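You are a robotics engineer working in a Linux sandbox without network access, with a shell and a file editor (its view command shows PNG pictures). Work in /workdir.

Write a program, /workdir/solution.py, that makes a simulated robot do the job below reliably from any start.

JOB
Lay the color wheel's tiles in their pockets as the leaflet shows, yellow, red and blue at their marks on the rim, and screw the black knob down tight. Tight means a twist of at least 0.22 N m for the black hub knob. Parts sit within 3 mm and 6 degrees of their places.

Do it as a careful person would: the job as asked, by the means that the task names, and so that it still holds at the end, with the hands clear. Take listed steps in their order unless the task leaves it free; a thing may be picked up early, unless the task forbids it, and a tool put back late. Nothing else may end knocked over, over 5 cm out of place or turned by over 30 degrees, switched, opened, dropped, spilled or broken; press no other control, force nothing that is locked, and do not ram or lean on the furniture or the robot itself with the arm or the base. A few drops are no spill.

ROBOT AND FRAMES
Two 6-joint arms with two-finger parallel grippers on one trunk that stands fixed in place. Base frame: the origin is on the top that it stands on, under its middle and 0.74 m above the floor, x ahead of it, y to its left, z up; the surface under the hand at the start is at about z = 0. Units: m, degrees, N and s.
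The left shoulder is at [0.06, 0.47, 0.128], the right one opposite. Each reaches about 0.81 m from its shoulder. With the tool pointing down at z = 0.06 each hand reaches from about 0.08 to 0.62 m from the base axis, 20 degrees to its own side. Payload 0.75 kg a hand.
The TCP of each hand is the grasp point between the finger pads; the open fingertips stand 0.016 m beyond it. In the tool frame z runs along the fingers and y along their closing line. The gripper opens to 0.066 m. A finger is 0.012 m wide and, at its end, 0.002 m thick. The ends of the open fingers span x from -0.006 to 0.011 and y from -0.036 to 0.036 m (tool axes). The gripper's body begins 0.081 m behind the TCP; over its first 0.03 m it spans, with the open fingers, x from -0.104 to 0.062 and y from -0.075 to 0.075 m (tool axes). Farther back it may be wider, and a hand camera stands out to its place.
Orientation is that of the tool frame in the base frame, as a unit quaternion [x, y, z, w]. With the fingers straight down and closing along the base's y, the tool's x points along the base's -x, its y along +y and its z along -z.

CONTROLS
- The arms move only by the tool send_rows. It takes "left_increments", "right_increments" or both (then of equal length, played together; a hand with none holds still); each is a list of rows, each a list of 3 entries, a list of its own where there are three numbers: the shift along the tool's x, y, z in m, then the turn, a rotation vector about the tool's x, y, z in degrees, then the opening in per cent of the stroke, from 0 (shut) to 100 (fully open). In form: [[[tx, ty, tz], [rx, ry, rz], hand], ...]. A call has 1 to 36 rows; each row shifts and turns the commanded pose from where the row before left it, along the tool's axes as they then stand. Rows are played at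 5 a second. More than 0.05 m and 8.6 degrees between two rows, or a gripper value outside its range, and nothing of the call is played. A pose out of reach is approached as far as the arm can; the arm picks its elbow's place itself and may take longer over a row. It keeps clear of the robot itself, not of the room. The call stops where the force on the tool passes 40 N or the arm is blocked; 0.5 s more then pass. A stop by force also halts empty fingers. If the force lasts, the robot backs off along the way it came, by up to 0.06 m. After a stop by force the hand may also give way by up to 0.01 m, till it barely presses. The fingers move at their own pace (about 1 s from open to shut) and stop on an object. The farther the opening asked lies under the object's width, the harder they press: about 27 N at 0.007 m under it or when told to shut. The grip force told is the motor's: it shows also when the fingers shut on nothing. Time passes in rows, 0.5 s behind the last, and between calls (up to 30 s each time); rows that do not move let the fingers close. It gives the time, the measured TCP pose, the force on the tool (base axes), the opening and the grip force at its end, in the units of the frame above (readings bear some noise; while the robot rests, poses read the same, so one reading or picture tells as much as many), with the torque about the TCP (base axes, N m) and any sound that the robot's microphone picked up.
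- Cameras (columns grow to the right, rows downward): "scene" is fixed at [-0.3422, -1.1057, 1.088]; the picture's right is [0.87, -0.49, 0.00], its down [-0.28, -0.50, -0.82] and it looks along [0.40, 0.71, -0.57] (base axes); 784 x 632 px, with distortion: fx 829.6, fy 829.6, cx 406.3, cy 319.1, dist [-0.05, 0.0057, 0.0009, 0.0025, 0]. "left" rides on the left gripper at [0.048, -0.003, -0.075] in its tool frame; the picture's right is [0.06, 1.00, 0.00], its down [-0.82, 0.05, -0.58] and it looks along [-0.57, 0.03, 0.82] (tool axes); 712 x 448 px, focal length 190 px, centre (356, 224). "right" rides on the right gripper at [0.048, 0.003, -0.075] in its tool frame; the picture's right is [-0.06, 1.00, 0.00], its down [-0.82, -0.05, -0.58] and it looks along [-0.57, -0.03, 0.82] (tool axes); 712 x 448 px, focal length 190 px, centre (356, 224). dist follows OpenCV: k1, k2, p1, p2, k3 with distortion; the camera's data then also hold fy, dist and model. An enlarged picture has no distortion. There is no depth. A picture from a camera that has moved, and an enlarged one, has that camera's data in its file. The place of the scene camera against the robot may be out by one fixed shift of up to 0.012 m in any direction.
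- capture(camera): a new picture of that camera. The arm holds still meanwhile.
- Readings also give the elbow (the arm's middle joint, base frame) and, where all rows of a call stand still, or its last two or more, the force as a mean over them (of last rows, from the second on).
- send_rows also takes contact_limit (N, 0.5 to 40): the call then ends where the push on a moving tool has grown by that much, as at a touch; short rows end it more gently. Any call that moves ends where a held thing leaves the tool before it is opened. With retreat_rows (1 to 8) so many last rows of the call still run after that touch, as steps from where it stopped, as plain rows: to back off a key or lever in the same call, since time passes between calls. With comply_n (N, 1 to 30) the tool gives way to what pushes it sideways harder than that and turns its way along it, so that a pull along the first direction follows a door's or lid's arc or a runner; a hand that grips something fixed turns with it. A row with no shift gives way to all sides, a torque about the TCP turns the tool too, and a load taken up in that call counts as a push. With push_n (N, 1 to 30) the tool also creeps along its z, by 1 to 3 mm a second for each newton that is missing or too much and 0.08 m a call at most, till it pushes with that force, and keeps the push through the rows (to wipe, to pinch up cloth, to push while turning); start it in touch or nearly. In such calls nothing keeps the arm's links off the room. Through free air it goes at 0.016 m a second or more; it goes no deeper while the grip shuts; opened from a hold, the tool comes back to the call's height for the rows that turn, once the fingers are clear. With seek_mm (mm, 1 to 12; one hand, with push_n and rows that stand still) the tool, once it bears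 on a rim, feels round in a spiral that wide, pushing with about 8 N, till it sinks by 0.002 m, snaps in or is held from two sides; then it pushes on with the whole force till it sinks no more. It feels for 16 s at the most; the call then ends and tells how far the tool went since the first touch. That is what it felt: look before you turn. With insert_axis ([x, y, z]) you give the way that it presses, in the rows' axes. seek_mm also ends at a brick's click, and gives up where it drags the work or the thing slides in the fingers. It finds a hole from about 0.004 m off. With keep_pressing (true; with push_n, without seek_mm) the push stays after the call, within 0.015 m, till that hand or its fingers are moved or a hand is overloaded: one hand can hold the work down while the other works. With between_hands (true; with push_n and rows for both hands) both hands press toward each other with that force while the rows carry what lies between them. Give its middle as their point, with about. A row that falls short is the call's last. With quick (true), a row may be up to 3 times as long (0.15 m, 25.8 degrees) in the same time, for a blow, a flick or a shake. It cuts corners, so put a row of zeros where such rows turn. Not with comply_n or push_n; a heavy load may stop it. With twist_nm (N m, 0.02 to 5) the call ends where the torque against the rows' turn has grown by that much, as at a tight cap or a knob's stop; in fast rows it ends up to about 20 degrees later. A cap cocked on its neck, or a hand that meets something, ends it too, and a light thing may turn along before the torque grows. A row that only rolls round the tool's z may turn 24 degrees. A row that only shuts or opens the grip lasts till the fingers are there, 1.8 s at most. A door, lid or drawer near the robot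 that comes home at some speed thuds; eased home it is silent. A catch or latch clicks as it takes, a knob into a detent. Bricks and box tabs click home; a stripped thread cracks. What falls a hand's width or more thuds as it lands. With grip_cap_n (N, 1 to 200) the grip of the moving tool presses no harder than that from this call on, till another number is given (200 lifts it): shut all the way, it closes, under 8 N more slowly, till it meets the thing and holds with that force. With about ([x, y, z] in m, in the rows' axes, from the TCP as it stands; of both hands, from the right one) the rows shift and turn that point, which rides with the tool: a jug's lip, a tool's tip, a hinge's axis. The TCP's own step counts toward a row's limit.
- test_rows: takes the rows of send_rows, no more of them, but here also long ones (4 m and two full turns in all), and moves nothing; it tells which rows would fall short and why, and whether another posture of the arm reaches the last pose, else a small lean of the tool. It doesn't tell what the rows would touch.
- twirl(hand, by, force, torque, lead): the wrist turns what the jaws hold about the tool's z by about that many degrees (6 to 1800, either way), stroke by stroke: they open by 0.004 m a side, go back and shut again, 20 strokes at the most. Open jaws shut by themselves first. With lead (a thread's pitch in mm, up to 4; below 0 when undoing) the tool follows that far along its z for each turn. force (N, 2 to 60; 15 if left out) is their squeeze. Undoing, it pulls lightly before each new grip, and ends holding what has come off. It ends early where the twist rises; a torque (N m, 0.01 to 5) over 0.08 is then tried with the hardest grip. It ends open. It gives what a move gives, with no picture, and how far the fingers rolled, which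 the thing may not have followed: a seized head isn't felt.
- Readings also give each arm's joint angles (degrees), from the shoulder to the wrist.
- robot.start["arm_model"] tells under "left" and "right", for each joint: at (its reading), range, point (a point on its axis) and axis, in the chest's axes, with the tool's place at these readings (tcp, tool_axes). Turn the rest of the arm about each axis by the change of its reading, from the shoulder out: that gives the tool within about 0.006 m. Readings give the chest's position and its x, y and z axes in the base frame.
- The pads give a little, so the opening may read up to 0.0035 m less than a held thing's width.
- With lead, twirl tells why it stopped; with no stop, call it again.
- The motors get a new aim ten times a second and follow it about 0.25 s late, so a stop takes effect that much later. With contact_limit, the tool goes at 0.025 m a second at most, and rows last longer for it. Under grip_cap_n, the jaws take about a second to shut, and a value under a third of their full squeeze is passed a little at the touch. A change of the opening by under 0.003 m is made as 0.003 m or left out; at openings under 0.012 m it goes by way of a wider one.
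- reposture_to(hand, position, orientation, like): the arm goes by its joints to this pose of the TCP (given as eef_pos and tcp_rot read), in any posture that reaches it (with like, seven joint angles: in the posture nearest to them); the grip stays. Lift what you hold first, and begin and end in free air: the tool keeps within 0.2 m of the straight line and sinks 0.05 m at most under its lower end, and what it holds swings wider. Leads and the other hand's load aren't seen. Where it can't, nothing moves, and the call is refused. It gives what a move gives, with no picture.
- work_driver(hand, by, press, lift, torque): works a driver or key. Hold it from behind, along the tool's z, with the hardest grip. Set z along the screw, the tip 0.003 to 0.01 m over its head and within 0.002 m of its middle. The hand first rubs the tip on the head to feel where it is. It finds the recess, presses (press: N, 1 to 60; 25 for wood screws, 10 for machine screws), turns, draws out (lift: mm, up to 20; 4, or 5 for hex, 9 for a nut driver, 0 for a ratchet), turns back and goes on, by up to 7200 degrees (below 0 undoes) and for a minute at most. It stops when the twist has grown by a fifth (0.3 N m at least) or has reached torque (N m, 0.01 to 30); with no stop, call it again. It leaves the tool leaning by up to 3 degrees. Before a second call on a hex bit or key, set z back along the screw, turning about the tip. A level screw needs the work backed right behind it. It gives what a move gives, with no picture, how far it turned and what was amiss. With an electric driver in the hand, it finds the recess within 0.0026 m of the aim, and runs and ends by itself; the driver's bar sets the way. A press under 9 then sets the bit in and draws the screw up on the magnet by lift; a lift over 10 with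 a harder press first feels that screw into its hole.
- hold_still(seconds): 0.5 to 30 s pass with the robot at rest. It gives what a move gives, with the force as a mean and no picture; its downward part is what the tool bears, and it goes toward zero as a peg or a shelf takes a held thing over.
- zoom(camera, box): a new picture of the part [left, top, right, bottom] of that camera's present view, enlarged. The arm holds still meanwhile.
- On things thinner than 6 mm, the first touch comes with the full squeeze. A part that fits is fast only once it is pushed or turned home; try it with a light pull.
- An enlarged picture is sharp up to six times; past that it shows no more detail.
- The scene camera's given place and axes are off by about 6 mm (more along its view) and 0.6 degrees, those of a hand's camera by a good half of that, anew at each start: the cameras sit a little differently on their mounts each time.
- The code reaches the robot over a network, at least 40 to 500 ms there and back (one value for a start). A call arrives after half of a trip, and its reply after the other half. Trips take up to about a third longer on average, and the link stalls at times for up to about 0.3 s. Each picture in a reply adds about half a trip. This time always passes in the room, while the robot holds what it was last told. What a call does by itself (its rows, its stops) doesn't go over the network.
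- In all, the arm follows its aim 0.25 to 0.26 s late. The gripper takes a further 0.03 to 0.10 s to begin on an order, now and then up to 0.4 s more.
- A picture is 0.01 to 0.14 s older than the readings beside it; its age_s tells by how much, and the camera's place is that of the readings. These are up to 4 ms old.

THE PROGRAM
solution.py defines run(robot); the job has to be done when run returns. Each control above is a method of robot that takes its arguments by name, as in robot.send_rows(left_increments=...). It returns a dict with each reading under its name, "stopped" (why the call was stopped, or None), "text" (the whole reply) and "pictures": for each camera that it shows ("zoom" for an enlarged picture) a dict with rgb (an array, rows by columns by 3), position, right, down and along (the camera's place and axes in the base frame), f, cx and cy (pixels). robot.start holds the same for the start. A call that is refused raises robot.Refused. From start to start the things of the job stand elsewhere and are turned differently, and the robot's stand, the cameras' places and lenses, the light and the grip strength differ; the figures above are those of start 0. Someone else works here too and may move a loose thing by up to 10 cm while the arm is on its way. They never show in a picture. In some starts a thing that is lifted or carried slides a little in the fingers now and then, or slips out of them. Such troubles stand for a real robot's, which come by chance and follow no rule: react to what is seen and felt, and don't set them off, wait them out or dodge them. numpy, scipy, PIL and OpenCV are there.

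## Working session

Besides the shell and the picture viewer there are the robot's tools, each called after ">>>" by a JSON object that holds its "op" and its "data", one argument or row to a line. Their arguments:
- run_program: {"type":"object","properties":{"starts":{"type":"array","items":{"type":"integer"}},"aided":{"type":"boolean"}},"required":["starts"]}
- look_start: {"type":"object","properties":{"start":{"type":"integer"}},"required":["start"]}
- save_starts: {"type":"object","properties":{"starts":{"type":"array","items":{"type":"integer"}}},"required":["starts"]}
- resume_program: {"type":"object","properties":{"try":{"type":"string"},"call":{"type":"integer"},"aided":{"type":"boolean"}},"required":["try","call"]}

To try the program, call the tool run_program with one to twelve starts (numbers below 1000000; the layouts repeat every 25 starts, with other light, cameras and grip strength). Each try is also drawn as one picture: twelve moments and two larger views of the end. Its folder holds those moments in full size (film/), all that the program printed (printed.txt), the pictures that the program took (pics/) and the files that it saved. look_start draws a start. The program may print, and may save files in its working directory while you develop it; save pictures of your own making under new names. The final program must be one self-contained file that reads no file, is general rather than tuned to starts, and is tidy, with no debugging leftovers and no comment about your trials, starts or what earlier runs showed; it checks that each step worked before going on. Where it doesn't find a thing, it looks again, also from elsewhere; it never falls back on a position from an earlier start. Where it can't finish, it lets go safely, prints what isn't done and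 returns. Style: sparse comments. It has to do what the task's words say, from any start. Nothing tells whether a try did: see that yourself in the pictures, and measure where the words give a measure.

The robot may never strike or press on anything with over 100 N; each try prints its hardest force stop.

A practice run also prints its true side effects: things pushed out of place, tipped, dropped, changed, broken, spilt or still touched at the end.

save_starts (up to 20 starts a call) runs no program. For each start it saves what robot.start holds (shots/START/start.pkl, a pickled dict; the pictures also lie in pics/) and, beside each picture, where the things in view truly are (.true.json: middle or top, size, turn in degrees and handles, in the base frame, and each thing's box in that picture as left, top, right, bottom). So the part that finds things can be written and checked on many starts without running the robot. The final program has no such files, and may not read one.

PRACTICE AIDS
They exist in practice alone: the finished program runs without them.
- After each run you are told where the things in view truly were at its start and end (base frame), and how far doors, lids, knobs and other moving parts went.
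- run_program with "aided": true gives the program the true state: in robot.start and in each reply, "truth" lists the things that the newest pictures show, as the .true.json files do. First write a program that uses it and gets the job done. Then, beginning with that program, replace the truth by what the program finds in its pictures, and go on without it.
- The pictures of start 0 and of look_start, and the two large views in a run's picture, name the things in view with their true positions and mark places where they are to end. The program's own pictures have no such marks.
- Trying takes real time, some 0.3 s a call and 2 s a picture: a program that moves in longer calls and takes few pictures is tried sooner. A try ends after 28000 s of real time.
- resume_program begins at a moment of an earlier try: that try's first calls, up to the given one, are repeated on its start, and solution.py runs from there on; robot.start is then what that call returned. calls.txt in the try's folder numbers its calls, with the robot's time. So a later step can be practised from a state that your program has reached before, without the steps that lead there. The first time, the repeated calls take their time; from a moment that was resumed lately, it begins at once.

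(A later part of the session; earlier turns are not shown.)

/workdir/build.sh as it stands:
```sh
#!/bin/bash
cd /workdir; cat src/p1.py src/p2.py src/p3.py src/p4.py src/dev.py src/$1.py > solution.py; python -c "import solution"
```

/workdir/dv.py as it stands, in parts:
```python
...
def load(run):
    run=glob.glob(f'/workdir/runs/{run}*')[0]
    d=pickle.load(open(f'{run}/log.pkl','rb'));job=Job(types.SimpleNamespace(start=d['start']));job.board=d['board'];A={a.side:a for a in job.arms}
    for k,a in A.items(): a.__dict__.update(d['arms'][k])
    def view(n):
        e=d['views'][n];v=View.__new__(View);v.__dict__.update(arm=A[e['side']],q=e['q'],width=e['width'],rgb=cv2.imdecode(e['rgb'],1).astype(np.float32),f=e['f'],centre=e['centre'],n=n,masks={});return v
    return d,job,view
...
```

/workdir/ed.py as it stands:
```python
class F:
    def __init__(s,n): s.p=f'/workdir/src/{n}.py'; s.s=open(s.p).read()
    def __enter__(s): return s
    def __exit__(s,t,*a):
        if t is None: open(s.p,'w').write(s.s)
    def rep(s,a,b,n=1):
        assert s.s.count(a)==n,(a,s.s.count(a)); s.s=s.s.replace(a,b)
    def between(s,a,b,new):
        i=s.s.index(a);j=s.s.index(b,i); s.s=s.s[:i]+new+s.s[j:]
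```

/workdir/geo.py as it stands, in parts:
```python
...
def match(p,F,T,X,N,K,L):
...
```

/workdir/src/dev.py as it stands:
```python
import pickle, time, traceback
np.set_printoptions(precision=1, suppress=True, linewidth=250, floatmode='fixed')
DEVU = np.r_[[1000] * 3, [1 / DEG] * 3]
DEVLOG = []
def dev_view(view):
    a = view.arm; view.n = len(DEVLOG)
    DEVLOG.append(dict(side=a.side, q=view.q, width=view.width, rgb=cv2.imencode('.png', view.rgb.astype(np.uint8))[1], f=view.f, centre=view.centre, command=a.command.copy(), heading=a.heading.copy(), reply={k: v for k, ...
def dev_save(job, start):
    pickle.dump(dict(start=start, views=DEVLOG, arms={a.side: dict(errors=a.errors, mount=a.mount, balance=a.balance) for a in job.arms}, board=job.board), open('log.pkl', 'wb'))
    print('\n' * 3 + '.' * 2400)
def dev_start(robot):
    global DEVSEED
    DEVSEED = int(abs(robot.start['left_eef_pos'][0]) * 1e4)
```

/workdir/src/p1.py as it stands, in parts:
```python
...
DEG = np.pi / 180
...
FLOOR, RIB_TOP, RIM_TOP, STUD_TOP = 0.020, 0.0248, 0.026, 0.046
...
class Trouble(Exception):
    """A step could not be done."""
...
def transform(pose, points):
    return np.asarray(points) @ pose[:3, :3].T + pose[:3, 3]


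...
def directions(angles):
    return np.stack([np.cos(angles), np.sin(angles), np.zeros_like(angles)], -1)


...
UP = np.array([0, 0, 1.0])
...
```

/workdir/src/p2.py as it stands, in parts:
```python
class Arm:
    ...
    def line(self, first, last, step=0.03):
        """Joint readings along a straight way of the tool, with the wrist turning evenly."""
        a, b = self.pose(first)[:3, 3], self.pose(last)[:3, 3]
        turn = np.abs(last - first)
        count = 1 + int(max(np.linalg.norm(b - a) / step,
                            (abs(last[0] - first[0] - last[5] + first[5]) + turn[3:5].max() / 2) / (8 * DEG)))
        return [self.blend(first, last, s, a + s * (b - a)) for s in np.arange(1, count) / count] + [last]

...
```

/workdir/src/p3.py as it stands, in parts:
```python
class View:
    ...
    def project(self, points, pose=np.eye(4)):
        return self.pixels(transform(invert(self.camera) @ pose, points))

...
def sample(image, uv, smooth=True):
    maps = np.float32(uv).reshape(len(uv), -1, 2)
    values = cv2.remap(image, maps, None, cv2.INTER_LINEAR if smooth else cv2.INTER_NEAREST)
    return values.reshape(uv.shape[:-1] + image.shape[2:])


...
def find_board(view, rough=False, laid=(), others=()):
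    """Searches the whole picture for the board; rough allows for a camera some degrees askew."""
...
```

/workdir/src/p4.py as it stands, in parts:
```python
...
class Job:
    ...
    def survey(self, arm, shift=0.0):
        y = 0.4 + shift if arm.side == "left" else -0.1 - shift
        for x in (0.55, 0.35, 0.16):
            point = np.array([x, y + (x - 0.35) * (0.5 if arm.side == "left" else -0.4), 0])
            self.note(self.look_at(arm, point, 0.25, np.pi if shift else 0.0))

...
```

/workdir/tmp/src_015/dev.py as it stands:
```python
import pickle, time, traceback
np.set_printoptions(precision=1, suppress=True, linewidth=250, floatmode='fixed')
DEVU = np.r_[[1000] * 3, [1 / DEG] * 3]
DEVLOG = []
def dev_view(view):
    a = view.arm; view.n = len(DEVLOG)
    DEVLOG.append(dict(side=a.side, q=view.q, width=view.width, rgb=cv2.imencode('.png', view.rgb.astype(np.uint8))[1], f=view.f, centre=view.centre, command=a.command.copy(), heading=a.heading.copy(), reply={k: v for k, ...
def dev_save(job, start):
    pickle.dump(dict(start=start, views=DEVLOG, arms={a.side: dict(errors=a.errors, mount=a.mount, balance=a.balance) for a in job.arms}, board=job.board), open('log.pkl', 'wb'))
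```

View /workdir/tmp/a.png

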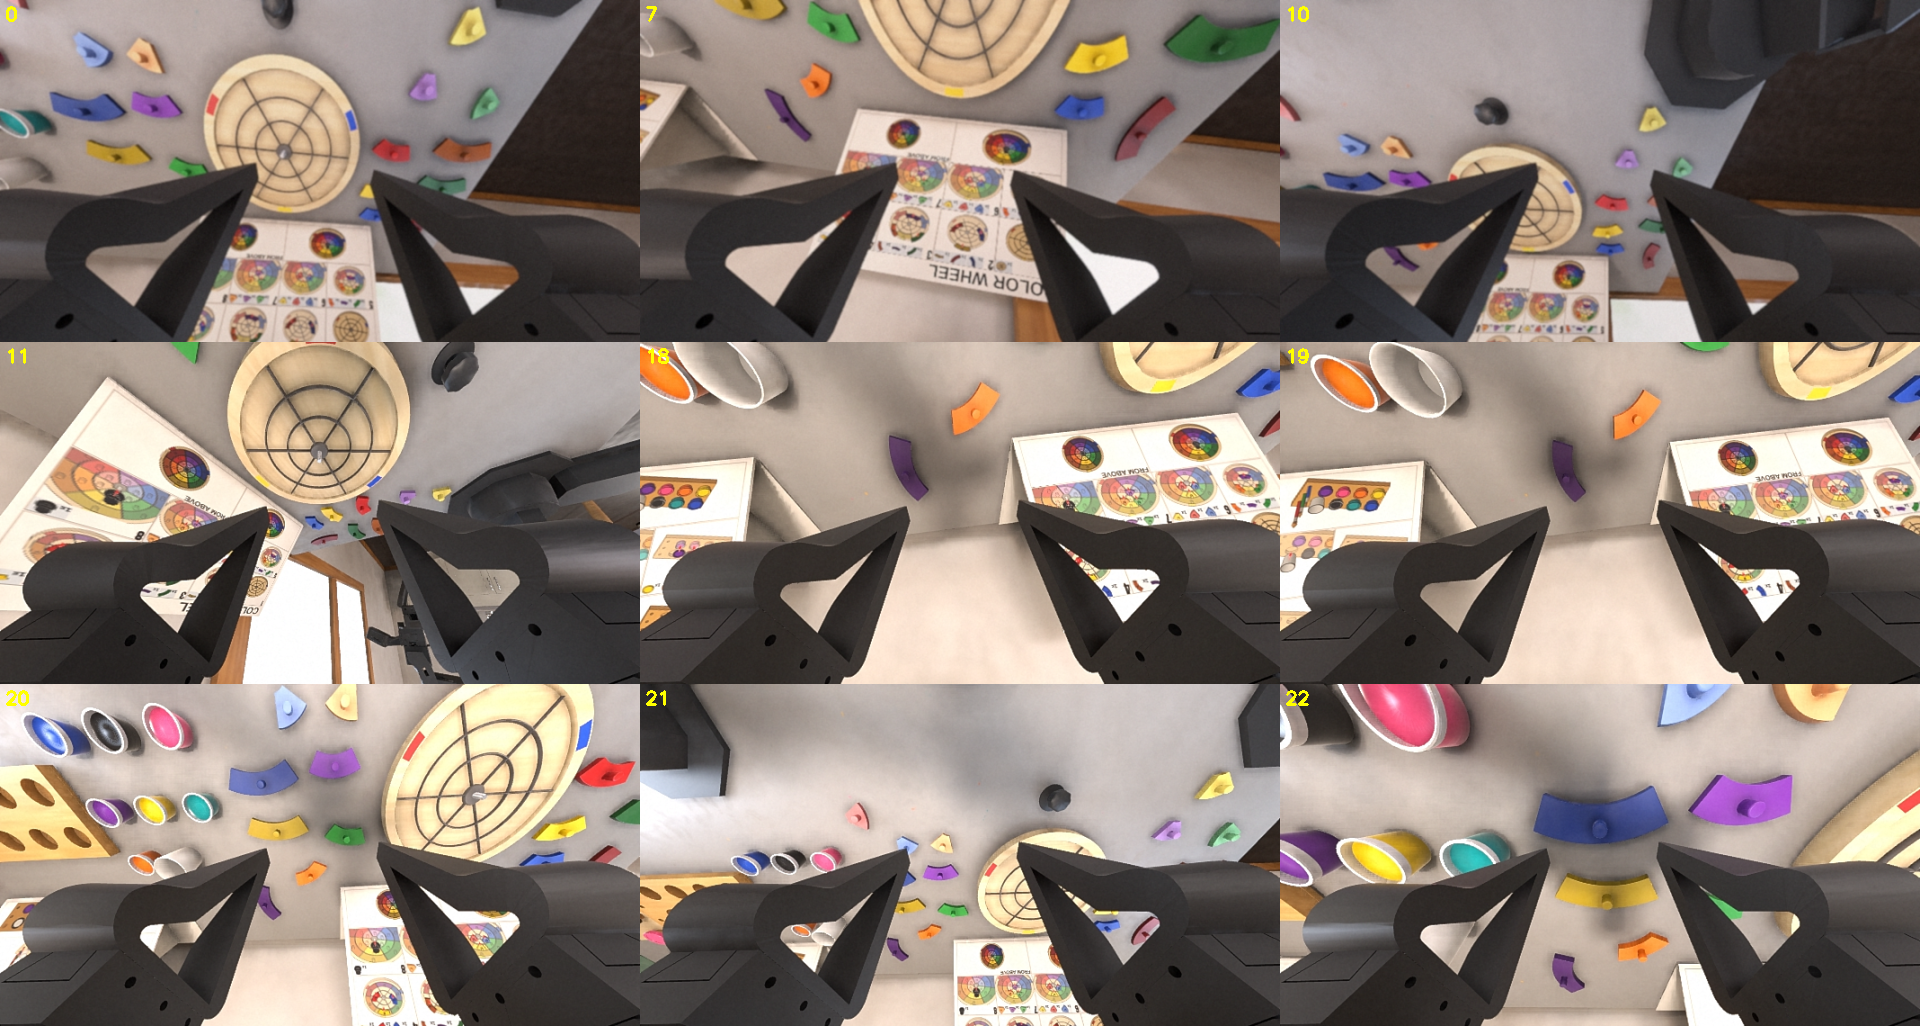

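```bash
cd /workdir && cat > t13.py <<'E'
import pickle,numpy as np,cv2
o=pickle.load(open('tmp/col.pkl','rb'))
C=dict(red=(0,0,230),orange=(0,140,255),yellow=(0,200,200),green=(0,160,0),blue=(255,60,0),purple=(200,0,160))
im=np.full((900,1500,3),255,np.uint8)
X=lambda h:int((h+180)/360*1480+10);Y=lambda c:int(880-c*1100)
for h in range(-180,181,20): cv2.line(im,(X(h),0),(X(h),900),(220,)*3);cv2.putText(im,str(h),(X(h)-15,895),0,.4,(0,0,0))
for c in np.arange(0,.8,.1): cv2.line(im,(0,Y(c)),(1500,Y(c)),(220,)*3);cv2.putText(im,'%.1f'%c,(2,Y(c)),0,.4,(0,0,0))
for x in o:
    if x[3]=='light': cv2.circle(im,(X(x[5]),Y(x[6])),3,C[x[4]],1 if x[7]>245 else -1)
    else: cv2.drawMarker(im,(X(x[5]),Y(x[6])),C[x[4]],cv2.MARKER_CROSS,5)
cv2.imwrite('tmp/a.png',im)
for col in C:
    a=np.array([x[5:8] for x in o if x[3]=='light' and x[4]==col and x[6]>.1])
    print(col,len(a),np.round(np.percentile(a[:,0],[0,1,5,50,95,99,100]),0),np.round(np.percentile(a[:,1],[0,1,5,50]),2),np.round(np.percentile(a[:,2],[50,90]),0))
E
python t13.py
```

```text
red 63 [-15. -13.  -8.  -4.  -1.   1.   1.] [0.32 0.36 0.41 0.5 ] [172. 220.]
orange 143 [25. 26. 27. 28. 31. 52. 64.] [0.23 0.27 0.37 0.5 ] [204. 248.]
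yellow 79 [55. 55. 56. 59. 62. 63. 64.] [0.36 0.39 0.41 0.49] [183. 218.]
green 110 [-145. -120.  139.  145.  155.  157.  159.] [0.11 0.14 0.35 0.39] [144. 168.]
blue 99 [-139. -138. -138. -137. -135. -134. -133.] [0.39 0.41 0.46 0.55] [191. 226.]
purple 132 [-137. -108. -105.  -97.  -92.  -90.  -89.] [0.11 0.33 0.36 0.41] [159. 192.]
```

View /workdir/tmp/a.png

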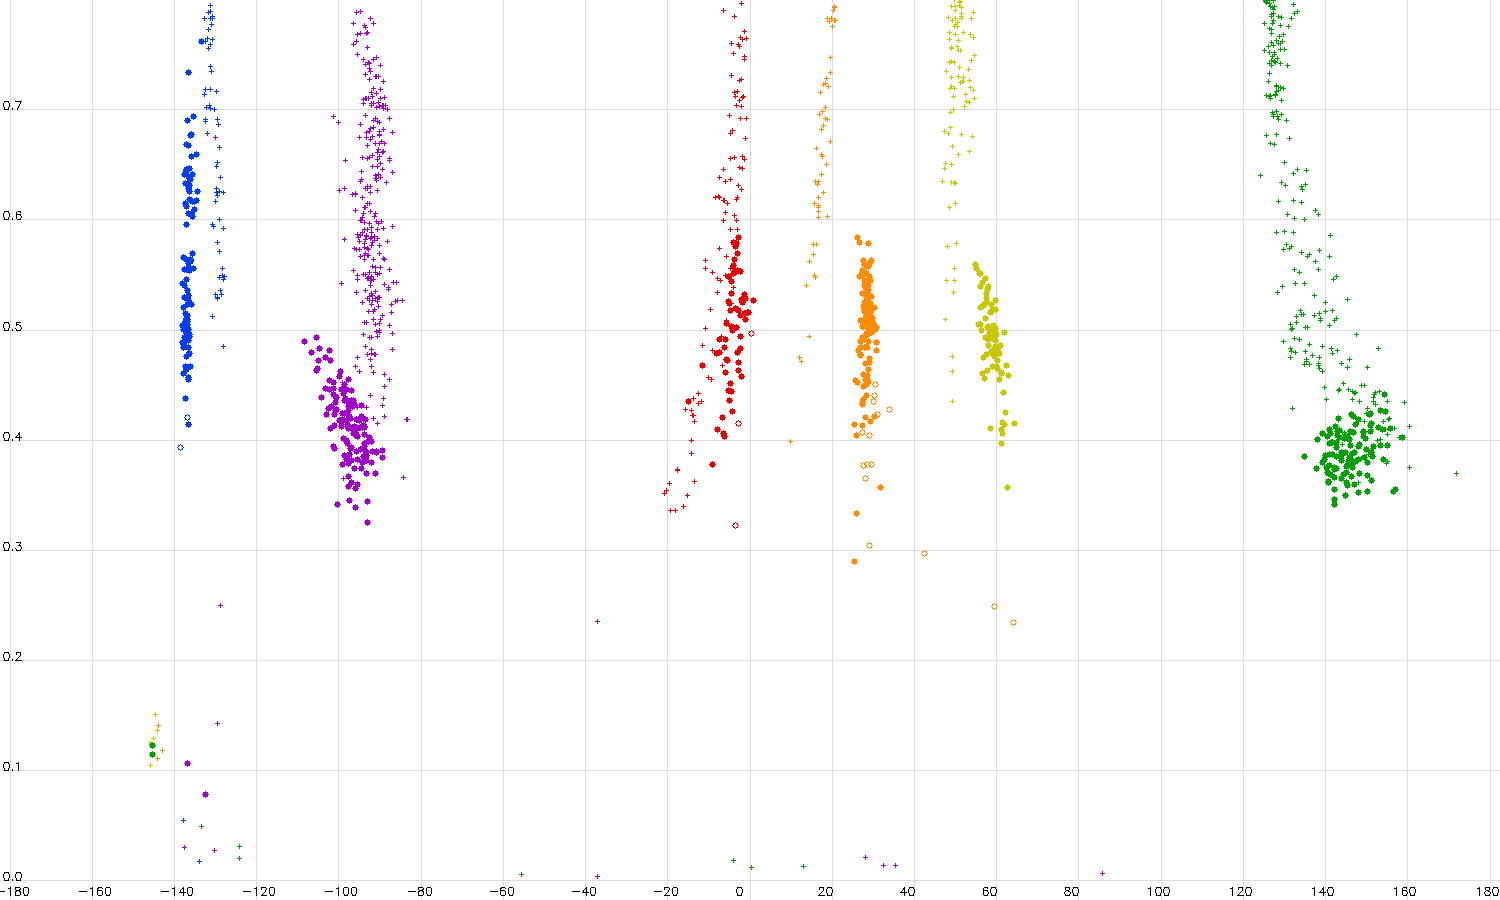

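```bash
cd /workdir && cat > t14.py <<'E'
from dv import *
o=pickle.load(open('tmp/col.pkl','rb'))
for x in sorted([x for x in o if x[3]=='light' and x[4] in('orange','red','yellow') and .1<x[6]<.405],key=lambda x:(x[4],x[6])): print(x[0],x[1],x[2],x[4],'%.0f %.2f'%x[5:7],x[10])
W=[]
for r in sorted(glob.glob('runs/01[789]_*')+glob.glob('runs/02[12]_*')):
    d,job,view=load(r[5:])
    for n in (1,3,5,12,14,16):
        v=view(n);f=find_board(v) if 0 else None
        pts=np.vstack([rr*directions((np.arange(6)*60+a)*DEG) for rr in (.036,.069,.104) for a in (-12,12)])+FLOOR*UP
        uv=v.project(pts,job.board);ok=sample(v.free,uv,False)>0
        if ok.sum()<5: continue
        c=sample(v.chroma,uv)[ok];m=sample(v.rgb,uv)[ok].max(1)
        W+=list(np.c_[np.arctan2(c[:,1],c[:,0])/DEG,np.hypot(*c.T),m])
W=np.array(W);W=W[(W[:,0]>20)&(W[:,0]<70)&(W[:,1]>.1)]
for lo in range(100,256,20):
    w=W[(W[:,2]>=lo)&(W[:,2]<lo+20)]
    if len(w): print(lo,len(w),'hue',np.percentile(w[:,0],[1,10,50,90]),'chroma',np.percentile(w[:,1],[10,50,90,99])*100)
E
python t14.py
```

```text
022_start107 20 False orange 64 0.23 [255.0 240.1 174.1]
022_start107 21 False orange 60 0.25 [254.6 236.2 169.8]
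019_start105 10 False orange 25 0.29 [227.6 168.3 136.9]
017_start104 0 False orange 42 0.30 [254.1 218.1 162.2]
017_start104 3 False orange 29 0.30 [252.0 202.1 160.8]
019_start105 3 False orange 26 0.33 [243.7 175.3 138.1]
022_start107 0 False orange 32 0.36 [232.3 175.5 130.4]
017_start100 10 False orange 28 0.36 [247.8 192.5 143.7]
018_start101 2 False orange 28 0.38 [245.8 186.9 133.8]
018_start101 3 False orange 29 0.38 [251.1 191.6 138.0]
018_start101 0 False orange 30 0.38 [247.8 192.5 139.3]
019_start139 10 False orange 29 0.40 [249.8 189.3 133.5]
017_start100 3 False orange 26 0.40 [221.0 165.3 121.6]
022_start107 21 False red -4 0.32 [253.8 164.9 159.3]
017_start100 10 False red -9 0.38 [218.4 140.1 143.7]
022_start122 21 False red -6 0.40 [215.9 131.4 124.7]
018_start102 10 False yellow 63 0.36 [176.2 159.7  97.3]
019_start108 10 False yellow 61 0.40 [180.1 189.1 124.2]
100 36 hue [28.3 34.6 40.4 43.6] chroma [18.2 22.0 26.8 35.8]
120 96 hue [33.9 37.5 41.1 46.7] chroma [15.5 22.4 27.4 37.0]
140 343 hue [37.1 39.7 42.6 47.6] chroma [15.5 21.7 27.2 31.7]
160 829 hue [37.7 39.6 42.1 45.3] chroma [15.0 21.1 26.1 30.4]
180 1364 hue [37.4 39.0 40.8 43.4] chroma [15.5 21.3 25.9 30.3]
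200 1478 hue [37.8 39.1 40.5 42.5] chroma [17.8 21.5 25.4 28.9]
220 844 hue [38.4 39.4 40.8 43.1] chroma [17.8 21.1 25.1 28.4]
240 378 hue [37.8 39.5 42.9 54.8] chroma [14.9 19.8 23.4 25.9]
```

```bash
cd /workdir && cat > /tmp/e.py <<'E'
import sys; sys.path.insert(0,'/workdir')
from ed import F
with F('p1') as f:
    f.between('HUES = {','WOOD_HUE','''# Each colour's range of hue, and its least chroma in plain light and in glare.
HUES = {"red": (-35, 9, 0.28, 0.2), "orange": (9, 36, 0.37, 0.24), "yellow": (44, 80, 0.38, 0.33),
        "green": (100, 178, 0.22, 0.18), "blue": (-160, -115, 0.28, 0.22),
        "purple": (-115, -65, 0.22, 0.18)}
''')
with F('p3') as f:
    f.rep('''            low, high, least = HUES[colour]
''','''            low, high, plain, glaring = HUES[colour]
            least = np.interp(self.rgb.max(2), [195, 230], [plain, glaring])
''')
with F('p4') as f:
    f.rep('''        self.board = None
        self.expect''','''        self.board = None
        self.blocked = []  # outlines on the table where a part would not go down
        self.expect''')
    f.rep('''    def find_fallen(self''','''    def sweep(self, parts, shifts):
        """Surveys the table from one place after another till these parts are found."""
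        for shift in shifts:
            for arm in self.arms:
                if any(part.pose is None for part in parts):
                    self.survey(arm, shift)

    def find_fallen(self''')
    f.between('''        for shift in (0.0, 0.1):
            for arm''','''    def track_board''','''        self.sweep([part], (0.0, -0.35, 0.1))
        if part.pose is None:
            raise Trouble(f"the {part.name} was not found")

''')
    f.rep('''        self.survey(right)
''','''        self.survey(right)
        print('missing at first', [t.name for t in self.tiles + [self.knob] if t.pose is None])  #D
        self.sweep(self.tiles + [self.knob], (-0.35, 0.1))
''')
    f.between('''        for other in self.tiles + [self.knob]:
            if other is not part''','''        room = cv2.dist''','''        others = [other for other in self.tiles + [self.knob] if other is not part and other.pose is not None]
        for outline in self.blocked + [transform(other.pose, other.outline) for other in others]:
            cv2.fillPoly(free, [np.int32(np.round((outline - cells[0, 0])[:, :2] / 0.004))], 0)
''')
    f.rep('''            near = height < part.hover + 0.006
''','''            if pushes == 3 and spot is not None:
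                self.blocked.append(transform(spot, part.outline))
                raise Trouble(f"something lies under the {part.name}")
            near = height < part.hover + 0.006
''')
    f.rep('if spot is None else 0.0016 * pushes','if spot is None else 0.001 * (1 + pushes)')
E
python /tmp/e.py && ./build.sh x0 && cat > t15.py <<'E'
from dv import *
import re,io,contextlib
def cases():
    for r in sorted(glob.glob('runs/02[12]_*')):
        L=open(r+'/printed.txt').read().split('\n');laid=[]
        for i,l in enumerate(L):
            if l.startswith(' seat'): laid.append(' '.join(l.split()[1:4]))
            if l.startswith('!! TEST DROP'):
                name=re.match(r'!! TEST DROP (.*) \[',l)[1];ns=[];res=None
                for m in L[i+2:i+12]:
                    if m.startswith(' search') and len(ns)<2: ns.append(int(m.split()[1]))
                    elif m.startswith(' fallen'): res=m;break
                    elif m.startswith(name): res='flat';break
                if res!='flat': yield r[5:],name,ns,list(laid),res
if __name__=='__main__':
  for run,name,ns,laid,res in cases():
    d,job,view=load(run);P={p.name:p for p in job.tiles+[job.knob]}
    for n in laid: P[n].seat=P[n].pocket
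    t=time.time();print(run,name,ns,res,end=' ->');job.find_fallen(P[name],[view(n) for n in ns]);print('   %.1fs'%(time.time()-t))
E
python t15.py | paste -s -d' \n' | cut -c1-220
```

```text
021_start103 bright red tile [129, 130]  fallen 0.97 146 [308.2 146.4  27.5] 11.230473971062514 -> fallen 0.97 146 [308.2 146.4  27.5] 11.230473971062514    1.6s
021_start103 light blue tile [199, 200]  fallen 0.99 110 [321.9 121.7  28.6] 4.916682922333354 -> fallen 0.99 110 [321.9 121.7  28.6] 4.916682922333354    1.2s
021_start103 light purple tile [232, 233]  fallen 0.87 106 [288.2 235.2  36.2] 14.3561458458937 -> fallen 0.87 106 [288.2 235.2  36.2] 14.3561458458937    1.0s
021_start106 bright blue tile [94, 95]  fallen 0.99 146 [369.3 206.0  19.5] 3.435038837879686 -> fallen 0.99 146 [369.4 206.0  19.5] 3.2326153599503025    1.2s
021_start106 light orange tile [240, 241]  fallen 1.00 110 [342.9 105.0  32.3] 1.85937973373233 -> fallen 1.00 110 [342.9 105.0  32.3] 1.8460574465161652    1.3s
021_start106 knob [] None ->   0.0s 021_start119 bright yellow tile [107, 108]  fallen 0.99 137 [452.6 277.8  16.1] 31.33673698742929 -> fallen 0.99 137 [452.6 277.8  16.1] 31.33673698742929
   1.3s 021_start119 bright purple tile [132, 133]  fallen 1.00 146 [305.2 145.4  19.7] 3.200593642370567 -> fallen 1.00 146 [304.9 145.3  19.6] 1.3043418528188777
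   1.3s 021_start120 bright red tile [90, 91]  fallen 1.00 146 [361.5 205.3  24.4] 16.277051743876992 -> fallen 1.00 146 [361.5 205.3  24.5] 16.595948142760225
   1.7s 021_start120 bright green tile [107, 108]  fallen 0.99 146 [420.1 148.3  29.6] 6.628588139314255 -> fallen 0.99 146 [420.1 148.3  29.6] 6.628588139314255
   1.8s 021_start120 bright purple tile [123, 124]  fallen 0.99 146 [329.8 254.2  26.5] 11.685918797415537 -> fallen 0.99 146 [329.7 254.2  26.4] 10.27104719787355
   1.1s 021_start120 light yellow tile [173, 174]  fallen 1.00 110 [410.9 289.5  29.1] 10.505472926889537 -> fallen 1.00 110 [411.0 289.5  29.1] 9.185983102275493
   1.1s 021_start120 light orange tile [206, 207]  fallen 0.93 110 [379.3 198.7  38.8] 14.225073459887094 -> fallen 0.93 109 [379.3 199.1  37.9] 14.515563071448769
   1.3s 022_start107 dark red tile [70, 71]  fallen 0.96 173 [427.0 300.9  15.5] 32.75864305940322 -> fallen 0.96 173 [427.0 300.9  15.5] 32.75864305940322
   1.9s 022_start107 dark orange tile [173, 174]  fallen 0.91 182 [410.2 156.4  26.2] 1.184805451812963 -> fallen 0.91 182 [410.1 156.4  26.2] 1.2214917018692295
   1.4s 022_start107 bright blue tile [185, 186]  fallen 0.95 146 [414.7 275.7  27.1] 4.254505311293025 -> fallen 0.95 146 [414.7 275.7  27.1] 4.254505311293025
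   1.2s 022_start107 bright red tile [196, 197]  fallen 0.99 145 [343.0 298.9   7.3] 9.845494171577148 -> fallen 0.99 145 [343.0 298.9   7.3] 9.845494171577148
   1.4s 022_start107 light green tile [305, 306]  fallen 0.98 101 [385.3 193.2  29.8] 2.7934077296132944 -> fallen 0.98 101 [385.3 193.2  29.7] 2.4236879589294005
   0.9s 022_start107 light orange tile [333, 334]  fallen 0.96 105 [384.4 112.3  27.4] 15.412435858876082 -> fallen 0.96 105 [384.5 112.3  27.5] 14.514808474531536
   1.1s 022_start110 dark red tile [42, 43]  fallen 0.93 183 [306.1  56.9  25.6] 13.329191679715281 -> fallen 0.93 183 [306.1  56.9  25.6] 13.329191679715281
   1.8s 022_start110 dark orange tile [96, 97]  fallen 0.94 181 [367.6 167.9  27.9] 2.0209973757188258 -> fallen 0.94 181 [367.6 167.9  27.9] 2.0209973757188258
   1.3s 022_start113 dark orange tile [78, 79]  fallen 0.99 184 [369.5 311.0  18.5] 21.964974604429223 -> fallen 0.99 184 [369.5 311.0  18.5] 21.964974604429223
   1.2s 022_start113 knob [211, 212]  fallen 0.88 138 [313.7 146.3  40.0] 31.26524228647287 -> fallen 0.88 138 [313.7 146.3  40.0] 31.26524228647287
   5.3s 022_start121 dark green tile [61, 62] None ->   1.4s
022_start121 dark orange tile [94, 95]  fallen 0.98 184 [392.3 301.1  19.2] 19.342415516154794 -> fallen 0.98 184 [392.3 301.1  19.2] 19.342415516154794    1.5s
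022_start122 bright green tile [115, 116]  fallen 0.96 146 [427.2 299.2  19.9] 2.018034850059003 -> fallen 0.96 146 [427.2 299.2  19.9] 2.041255461332503    1.2s
022_start122 light orange tile [208, 209] None -> fallen 0.97 89 [332.9 135.4  34.2] 35.55347395111865    1.0s
022_start123 bright yellow tile [113, 114]  fallen 0.98 136 [484.5 268.3  13.5] 41.7076930133522 -> fallen 0.97 135 [484.0 268.2  14.2] 41.80280230364343    0.7s
022_start123 light red tile [196, 197] None ->   1.3s 022_start123 light green tile [235, 236]  fallen 0.98 105 [386.8 165.1  26.5] 13.72523989251179 -> fallen 0.98 105 [386.8 165.1  26.5] 13.72523989251179
   0.9s
```

>>> {"op": "run_program", "data": {
  "starts": [200,201,202,203,204,205,206,207,208,209,210,211]
}}

```text
start 200: the program ran to its end; ended at 1010 s after 529 calls; force stops 0; side effects: none; picture: runs/023_start200/film.png
truly, at the start (base frame, m): round wheel board middle [0.33, 0.195, 0.023], turned -90.0 degrees; light yellow tile middle [0.216, 0.555, 0.012], turned 2.0 degrees; light orange tile middle [0.143, 0.076, 0.012], turned 15.0 degrees; light red tile middle [0.085, -0.038, 0.012], turned -1.0 degrees; light purple tile middle [0.177, 0.375, 0.012], turned -31.0 degrees; light blue tile middle [0.192, -0.056, 0.012], turned 13.0 degrees; light green tile middle [0.199, 0.473, 0.012], turned -80.0 degrees; bright yellow tile middle [0.355, 0.395, 0.012], turned -111.0 degrees; bright orange tile middle [0.426, -0.012, 0.012], turned -84.0 degrees; bright red tile middle [0.277, 0.392, 0.012], turned -97.0 degrees; bright purple tile middle [0.282, -0.003, 0.012], turned 84.0 degrees; bright blue tile middle [0.448, 0.394, 0.012], turned -89.0 degrees; bright green tile middle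 [0.358, -0.011, 0.012], turned -88.0 degrees; dark yellow tile middle [0.387, -0.136, 0.012], turned -93.0 degrees; dark orange tile middle [0.307, 0.528, 0.012], turned -94.0 degrees; dark red tile middle [0.496, 0.535, 0.012], turned -94.0 degrees
truly, at the end (base frame, m): round wheel board middle [0.324, 0.201, 0.023], turned -92.0 degrees; light yellow tile middle [0.356, 0.2, 0.032], turned -92.0 degrees; light orange tile middle [0.338, 0.173, 0.032], turned -152.0 degrees; light red tile middle [0.307, 0.174, 0.032], turned 148.0 degrees; light purple tile middle [0.291, 0.203, 0.032], turned 88.0 degrees; light blue tile middle [0.309, 0.23, 0.032], turned 28.0 degrees; light green tile middle [0.341, 0.228, 0.032], turned -32.0 degrees; bright yellow tile middle [0.389, 0.199, 0.032], turned -92.0 degrees; bright orange tile middle [0.355, 0.143, 0.032], turned -152.0 degrees; bright red tile middle [0.289, 0.146, 0.032], turned 148.0 degrees; bright purple tile middle [0.258, 0.203, 0.032], turned 88.0 degrees; bright blue tile middle [0.292, 0.259, 0.032], turned 28.0 degrees; bright green tile middle [0.358, 0.257, 0.032], turned -32.0 degrees; dark yellow tile middle [0.422, 0.198, 0.032], turned -92.0 degrees; dark orange tile middle [0.37, 0.114, 0.032], turned -152.0 degrees; dark red tile middle [0.271, 0.117, 0.032], turned 148.0 degrees
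0.0269
 tighten 0.55 -50.8 -48.6 0.0269
 knob 196 0.91 54 [-0.0 -0.0 28.7 -0.1  0.4 -0.0]
Done.



.............................................................................................................................................................................................................................................................................................................................................................................................................................................................................................................................................................................................................................................................................................................................................................................................................................................................................................................................................................................................................................................................................................................................................................................................................................................................................................................................................................................................................................................................................................................................................................................................................................................................................................................................................................................................................................................................................................................................................................................................................................................................................................................................................................................................................................................................................................................................................................................................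...................................................................................................

start 201: the program ran to its end; ended at 1026 s after 512 calls; force stops 0; side effects: none; picture: runs/023_start201/film.png
truly, at the start (base frame, m): round wheel board middle [0.319, 0.159, 0.023], turned -90.0 degrees; light yellow tile middle [0.141, 0.359, 0.012], turned 154.0 degrees; light orange tile middle [0.241, -0.019, 0.012], turned -155.0 degrees; light red tile middle [0.075, -0.14, 0.012], turned 4.0 degrees; light purple tile middle [0.115, 0.212, 0.012], turned -82.0 degrees; light blue tile middle [0.138, -0.076, 0.012], turned 7.0 degrees; light green tile middle [0.188, 0.447, 0.012], turned -126.0 degrees; bright yellow tile middle [0.365, 0.358, 0.012], turned -95.0 degrees; bright orange tile middle [0.446, -0.062, 0.012], turned -90.0 degrees; bright red tile middle [0.272, 0.361, 0.012], turned -100.0 degrees; bright purple tile middle [0.328, -0.042, 0.012], turned -97.0 degrees; bright blue tile middle [0.433, 0.36, 0.012], turned -87.0 degrees; bright green tile middle [0.385, -0.043, 0.012], turned -91.0 degrees; dark yellow tile middle [0.375, -0.174, 0.012], turned -90.0 degrees; dark orange tile middle [0.287, 0.482, 0.012], turned -85.0 degrees; dark red tile middle [0.555, 0.432, 0.012], turned 44.0 degrees
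truly, at the end (base frame, m): round wheel board middle [0.319, 0.16, 0.023], turned -90.0 degrees; light yellow tile middle [0.351, 0.159, 0.031], turned -90.0 degrees; light orange tile middle [0.334, 0.131, 0.031], turned -150.0 degrees; light red tile middle [0.302, 0.132, 0.032], turned 150.0 degrees; light purple tile middle [0.286, 0.159, 0.031], turned 90.0 degrees; light blue tile middle [0.303, 0.188, 0.031], turned 30.0 degrees; light green tile middle [0.335, 0.187, 0.031], turned -30.0 degrees; bright yellow tile middle [0.384, 0.159, 0.032], turned -90.0 degrees; bright orange tile middle [0.351, 0.103, 0.032], turned -150.0 degrees; bright red tile middle [0.286, 0.103, 0.032], turned 150.0 degrees; bright purple tile middle [0.253, 0.161, 0.032], turned 89.0 degrees; bright blue tile middle [0.286, 0.218, 0.032], turned 29.0 degrees; bright green tile middle [0.352, 0.217, 0.032], turned -30.0 degrees; dark yellow tile middle [0.418, 0.159, 0.032], turned -90.0 degrees; dark orange tile middle [0.367, 0.075, 0.032], turned -150.0 degrees; dark red tile middle [0.269, 0.075, 0.032], turned 150.0 degrees
1.8 0.0284
 tighten 0.50 1.4 3.3 0.0284
 knob 189 0.89 54 [ 0.1 -0.0 28.2  0.0  0.3  0.0]
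Done.



.......................................................................................................................................................................................................................................................................................................................................................................................................................................................................................................................................................................................................................................................................................................................................................................................................................................................................................................................................................................................................................................................................................................................................................................................................................................................................................................................................................................................................................................................................................................................................................................................................................................................................................................................................................................................................................................................................................................................................................................................................................................................................................................................................................................................................................................................................................................................................................................................................................................................................................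.........

start 202: the program ran to its end; ended at 1143 s after 762 calls; force stops 0; side effects: none; picture: runs/023_start202/film.png
truly, at the start (base frame, m): round wheel board middle [0.38, 0.145, 0.023], turned -90.0 degrees; light yellow tile middle [0.255, 0.497, 0.012], turned -2.0 degrees; light orange tile middle [0.279, -0.047, 0.012], turned -106.0 degrees; light red tile middle [0.175, -0.321, 0.012], turned 139.0 degrees; light purple tile middle [0.164, 0.305, 0.012], turned -119.0 degrees; light blue tile middle [0.244, -0.168, 0.012], turned -63.0 degrees; light green tile middle [0.227, 0.337, 0.012], turned -95.0 degrees; bright yellow tile middle [0.441, 0.341, 0.012], turned -87.0 degrees; bright orange tile middle [0.49, -0.072, 0.012], turned 55.0 degrees; bright red tile middle [0.348, 0.345, 0.012], turned -90.0 degrees; bright purple tile middle [0.347, -0.052, 0.012], turned 99.0 degrees; bright blue tile middle [0.512, 0.36, 0.012], turned -109.0 degrees; bright green tile middle [0.419, -0.062, 0.012], turned -90.0 degrees; dark yellow tile middle [0.445, -0.222, 0.012], turned -97.0 degrees; dark orange tile middle [0.344, 0.47, 0.012], turned -90.0 degrees; dark red tile middle [0.637, 0.463, 0.012], turned 74.0 degrees
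truly, at the end (base frame, m): round wheel board middle [0.374, 0.148, 0.023], turned -93.0 degrees; light yellow tile middle [0.406, 0.146, 0.032], turned -92.0 degrees; light orange tile middle [0.389, 0.119, 0.032], turned -152.0 degrees; light red tile middle [0.357, 0.121, 0.032], turned 147.0 degrees; light purple tile middle [0.342, 0.15, 0.032], turned 87.0 degrees; light blue tile middle [0.36, 0.177, 0.032], turned 27.0 degrees; light green tile middle [0.392, 0.175, 0.032], turned -33.0 degrees; bright yellow tile middle [0.44, 0.145, 0.032], turned -93.0 degrees; bright orange tile middle [0.404, 0.089, 0.032], turned -153.0 degrees; bright red tile middle [0.339, 0.092, 0.032], turned 147.0 degrees; bright purple tile middle [0.308, 0.152, 0.032], turned 87.0 degrees; bright blue tile middle [0.344, 0.206, 0.032], turned 27.0 degrees; bright green tile middle [0.41, 0.203, 0.032], turned -33.0 degrees; dark yellow tile middle [0.473, 0.143, 0.032], turned -93.0 degrees; dark orange tile middle [0.419, 0.061, 0.032], turned -153.0 degrees; dark red tile middle [0.321, 0.066, 0.032], turned 147.0 degrees
0.0283
 tighten 0.54 -65.1 -63.1 0.0283
 knob 299 0.83 54 [ 0.3  0.1 28.4 -0.8 -0.5 -0.0]
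Done.



.......................................................................................................................................................................................................................................................................................................................................................................................................................................................................................................................................................................................................................................................................................................................................................................................................................................................................................................................................................................................................................................................................................................................................................................................................................................................................................................................................................................................................................................................................................................................................................................................................................................................................................................................................................................................................................................................................................................................................................................................................................................................................................................................................................................................................................................................................................................................................................................................................................................................................................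.........

start 203: the program ran to its end; ended at 1161 s after 572 calls; force stops 0; side effects: none; picture: runs/023_start203/film.png
truly, at the start (base frame, m): round wheel board middle [0.356, 0.148, 0.023], turned -94.0 degrees; light yellow tile middle [0.227, 0.515, 0.012], turned 100.0 degrees; light orange tile middle [0.175, -0.012, 0.012], turned -97.0 degrees; light red tile middle [0.089, -0.088, 0.012], turned 86.0 degrees; light purple tile middle [0.286, 0.335, 0.012], turned 98.0 degrees; light blue tile middle [0.286, -0.089, 0.012], turned -101.0 degrees; light green tile middle [0.262, 0.442, 0.012], turned -137.0 degrees; bright yellow tile middle [0.413, 0.353, 0.012], turned -108.0 degrees; bright orange tile middle [0.479, -0.067, 0.012], turned -89.0 degrees; bright red tile middle [0.342, 0.352, 0.012], turned -90.0 degrees; bright purple tile middle [0.361, -0.058, 0.012], turned -80.0 degrees; bright blue tile middle [0.484, 0.352, 0.012], turned -100.0 degrees; bright green tile middle [0.419, -0.058, 0.012], turned -90.0 degrees; dark yellow tile middle [0.439, -0.203, 0.012], turned -94.0 degrees; dark orange tile middle [0.36, 0.481, 0.012], turned -87.0 degrees; dark red tile middle [0.6, 0.424, 0.012], turned 20.0 degrees
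truly, at the end (base frame, m): round wheel board middle [0.352, 0.152, 0.023], turned -95.0 degrees; light yellow tile middle [0.383, 0.15, 0.032], turned -95.0 degrees; light orange tile middle [0.366, 0.123, 0.032], turned -155.0 degrees; light red tile middle [0.333, 0.126, 0.032], turned 145.0 degrees; light purple tile middle [0.319, 0.155, 0.032], turned 85.0 degrees; light blue tile middle [0.338, 0.182, 0.032], turned 25.0 degrees; light green tile middle [0.37, 0.179, 0.032], turned -35.0 degrees; bright yellow tile middle [0.417, 0.147, 0.032], turned -95.0 degrees; bright orange tile middle [0.38, 0.093, 0.032], turned -155.0 degrees; bright red tile middle [0.314, 0.098, 0.032], turned 145.0 degrees; bright purple tile middle [0.286, 0.158, 0.032], turned 85.0 degrees; bright blue tile middle [0.324, 0.213, 0.032], turned 25.0 degrees; bright green tile middle [0.389, 0.207, 0.032], turned -35.0 degrees; dark yellow tile middle [0.449, 0.145, 0.032], turned -95.0 degrees; dark orange tile middle [0.393, 0.064, 0.032], turned -155.0 degrees; dark red tile middle [0.295, 0.072, 0.032], turned 145.0 degrees
0.0276
 tighten 0.54 -62.2 -60.3 0.0276
 knob 211 0.85 52 [ 0.1 -0.2 29.3 -0.0 -0.3 -0.0]
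Done.



.......................................................................................................................................................................................................................................................................................................................................................................................................................................................................................................................................................................................................................................................................................................................................................................................................................................................................................................................................................................................................................................................................................................................................................................................................................................................................................................................................................................................................................................................................................................................................................................................................................................................................................................................................................................................................................................................................................................................................................................................................................................................................................................................................................................................................................................................................................................................................................................................................................................................................................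.........

start 204: the program ran to its end; ended at 906 s after 490 calls; force stops 0; side effects: none; picture: runs/023_start204/film.png
truly, at the start (base frame, m): round wheel board middle [0.374, 0.256, 0.023], turned -91.0 degrees; light yellow tile middle [0.161, 0.571, 0.012], turned 23.0 degrees; light orange tile middle [0.234, 0.069, 0.012], turned -87.0 degrees; light red tile middle [0.174, -0.116, 0.012], turned 53.0 degrees; light purple tile middle [0.228, 0.429, 0.012], turned -178.0 degrees; light blue tile middle [0.153, 0.099, 0.012], turned -165.0 degrees; light green tile middle [0.241, 0.517, 0.012], turned -116.0 degrees; bright yellow tile middle [0.407, 0.467, 0.012], turned -89.0 degrees; bright orange tile middle [0.492, 0.047, 0.012], turned -91.0 degrees; bright red tile middle [0.334, 0.47, 0.012], turned -83.0 degrees; bright purple tile middle [0.357, 0.057, 0.012], turned -103.0 degrees; bright blue tile middle [0.496, 0.451, 0.012], turned -88.0 degrees; bright green tile middle [0.42, 0.042, 0.012], turned -89.0 degrees; dark yellow tile middle [0.447, -0.078, 0.012], turned -87.0 degrees; dark orange tile middle [0.324, 0.586, 0.012], turned -92.0 degrees; dark red tile middle [0.647, 0.528, 0.012], turned 176.0 degrees
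truly, at the end (base frame, m): round wheel board middle [0.368, 0.257, 0.023], turned -93.0 degrees; light yellow tile middle [0.4, 0.255, 0.032], turned -93.0 degrees; light orange tile middle [0.383, 0.228, 0.032], turned -152.0 degrees; light red tile middle [0.35, 0.23, 0.032], turned 147.0 degrees; light purple tile middle [0.336, 0.259, 0.032], turned 87.0 degrees; light blue tile middle [0.354, 0.286, 0.032], turned 27.0 degrees; light green tile middle [0.387, 0.284, 0.032], turned -33.0 degrees; bright yellow tile middle [0.434, 0.254, 0.032], turned -93.0 degrees; bright orange tile middle [0.398, 0.198, 0.032], turned -153.0 degrees; bright red tile middle [0.332, 0.202, 0.032], turned 147.0 degrees; bright purple tile middle [0.302, 0.261, 0.032], turned 87.0 degrees; bright blue tile middle [0.338, 0.316, 0.032], turned 27.0 degrees; bright green tile middle [0.405, 0.312, 0.032], turned -33.0 degrees; dark yellow tile middle [0.467, 0.252, 0.032], turned -93.0 degrees; dark orange tile middle [0.413, 0.17, 0.032], turned -153.0 degrees; dark red tile middle [0.315, 0.175, 0.032], turned 147.0 degrees
6 0.0269
 tighten 0.49 -9.0 -7.1 0.0269
 knob 181 0.89 54 [ 0.1 -0.0 28.9 -0.1  0.1 -0.0]
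Done.



.......................................................................................................................................................................................................................................................................................................................................................................................................................................................................................................................................................................................................................................................................................................................................................................................................................................................................................................................................................................................................................................................................................................................................................................................................................................................................................................................................................................................................................................................................................................................................................................................................................................................................................................................................................................................................................................................................................................................................................................................................................................................................................................................................................................................................................................................................................................................................................................................................................................................................................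.........

start 205: the program ran to its end; ended at 1007 s after 559 calls; force stops 0; side effects: none; picture: runs/023_start205/film.png
truly, at the start (base frame, m): round wheel board middle [0.367, 0.138, 0.023], turned -90.0 degrees; light yellow tile middle [0.228, 0.537, 0.012], turned 117.0 degrees; light orange tile middle [0.141, -0.037, 0.012], turned -62.0 degrees; light red tile middle [0.131, -0.17, 0.012], turned -93.0 degrees; light purple tile middle [0.167, 0.305, 0.012], turned 162.0 degrees; light blue tile middle [0.221, -0.098, 0.012], turned 117.0 degrees; light green tile middle [0.237, 0.365, 0.012], turned -118.0 degrees; bright yellow tile middle [0.423, 0.341, 0.012], turned -52.0 degrees; bright orange tile middle [0.488, -0.056, 0.012], turned -89.0 degrees; bright red tile middle [0.341, 0.343, 0.012], turned -97.0 degrees; bright purple tile middle [0.342, -0.062, 0.012], turned -90.0 degrees; bright blue tile middle [0.504, 0.336, 0.012], turned -92.0 degrees; bright green tile middle [0.406, -0.061, 0.012], turned -96.0 degrees; dark yellow tile middle [0.449, -0.184, 0.012], turned -96.0 degrees; dark orange tile middle [0.359, 0.468, 0.012], turned -91.0 degrees; dark red tile middle [0.613, 0.469, 0.012], turned -137.0 degrees
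truly, at the end (base frame, m): round wheel board middle [0.365, 0.141, 0.023], turned -91.0 degrees; light yellow tile middle [0.397, 0.14, 0.032], turned -91.0 degrees; light orange tile middle [0.38, 0.113, 0.032], turned -151.0 degrees; light red tile middle [0.348, 0.113, 0.032], turned 149.0 degrees; light purple tile middle [0.332, 0.142, 0.032], turned 89.0 degrees; light blue tile middle [0.349, 0.169, 0.032], turned 29.0 degrees; light green tile middle [0.382, 0.168, 0.032], turned -31.0 degrees; bright yellow tile middle [0.43, 0.139, 0.032], turned -91.0 degrees; bright orange tile middle [0.397, 0.083, 0.032], turned -151.0 degrees; bright red tile middle [0.331, 0.084, 0.032], turned 149.0 degrees; bright purple tile middle [0.299, 0.141, 0.032], turned 89.0 degrees; bright blue tile middle [0.332, 0.198, 0.032], turned 29.0 degrees; bright green tile middle [0.398, 0.198, 0.032], turned -31.0 degrees; dark yellow tile middle [0.463, 0.139, 0.032], turned -91.0 degrees; dark orange tile middle [0.413, 0.055, 0.032], turned -151.0 degrees; dark red tile middle [0.314, 0.056, 0.032], turned 149.0 degrees
0.0271
 tighten 0.49 -61.8 -59.7 0.0271
 knob 204 0.80 54 [-0.3 -0.1 29.2  0.4  0.4  0.0]
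Done.



.......................................................................................................................................................................................................................................................................................................................................................................................................................................................................................................................................................................................................................................................................................................................................................................................................................................................................................................................................................................................................................................................................................................................................................................................................................................................................................................................................................................................................................................................................................................................................................................................................................................................................................................................................................................................................................................................................................................................................................................................................................................................................................................................................................................................................................................................................................................................................................................................................................................................................................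.........

start 206: the program ran to its end; ended at 1043 s after 667 calls; force stops 0; side effects: none; picture: runs/023_start206/film.png
truly, at the start (base frame, m): round wheel board middle [0.403, 0.143, 0.023], turned -91.0 degrees; light yellow tile middle [0.25, 0.515, 0.012], turned -59.0 degrees; light orange tile middle [0.227, 0.088, 0.012], turned -97.0 degrees; light red tile middle [0.19, -0.228, 0.012], turned -96.0 degrees; light purple tile middle [0.133, 0.228, 0.012], turned -40.0 degrees; light blue tile middle [0.255, -0.046, 0.012], turned -89.0 degrees; light green tile middle [0.256, 0.331, 0.012], turned -100.0 degrees; bright yellow tile middle [0.42, 0.343, 0.012], turned -95.0 degrees; bright orange tile middle [0.491, -0.063, 0.012], turned -93.0 degrees; bright red tile middle [0.338, 0.361, 0.012], turned -95.0 degrees; bright purple tile middle [0.337, -0.059, 0.012], turned -85.0 degrees; bright blue tile middle [0.483, 0.354, 0.012], turned -97.0 degrees; bright green tile middle [0.397, -0.058, 0.012], turned -95.0 degrees; dark yellow tile middle [0.447, -0.201, 0.012], turned -86.0 degrees; dark orange tile middle [0.362, 0.485, 0.012], turned -86.0 degrees; dark red tile middle [0.592, 0.414, 0.012], turned 65.0 degrees
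truly, at the end (base frame, m): round wheel board middle [0.398, 0.148, 0.023], turned -92.0 degrees; light yellow tile middle [0.43, 0.147, 0.032], turned -92.0 degrees; light orange tile middle [0.413, 0.119, 0.032], turned -153.0 degrees; light red tile middle [0.381, 0.121, 0.032], turned 148.0 degrees; light purple tile middle [0.366, 0.15, 0.032], turned 88.0 degrees; light blue tile middle [0.383, 0.177, 0.032], turned 28.0 degrees; light green tile middle [0.415, 0.175, 0.032], turned -33.0 degrees; bright yellow tile middle [0.464, 0.145, 0.032], turned -93.0 degrees; bright orange tile middle [0.428, 0.09, 0.032], turned -152.0 degrees; bright red tile middle [0.363, 0.093, 0.032], turned 148.0 degrees; bright purple tile middle [0.332, 0.151, 0.032], turned 88.0 degrees; bright blue tile middle [0.368, 0.206, 0.032], turned 28.0 degrees; bright green tile middle [0.433, 0.204, 0.032], turned -32.0 degrees; dark yellow tile middle [0.496, 0.144, 0.032], turned -92.0 degrees; dark orange tile middle [0.444, 0.061, 0.032], turned -152.0 degrees; dark red tile middle [0.346, 0.065, 0.032], turned 148.0 degrees
0.0285
 tighten 0.48 -69.6 -67.6 0.0285
 knob 257 0.85 54 [ 0.3  0.1 27.1 -0.9  0.5 -0.0]
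Done.



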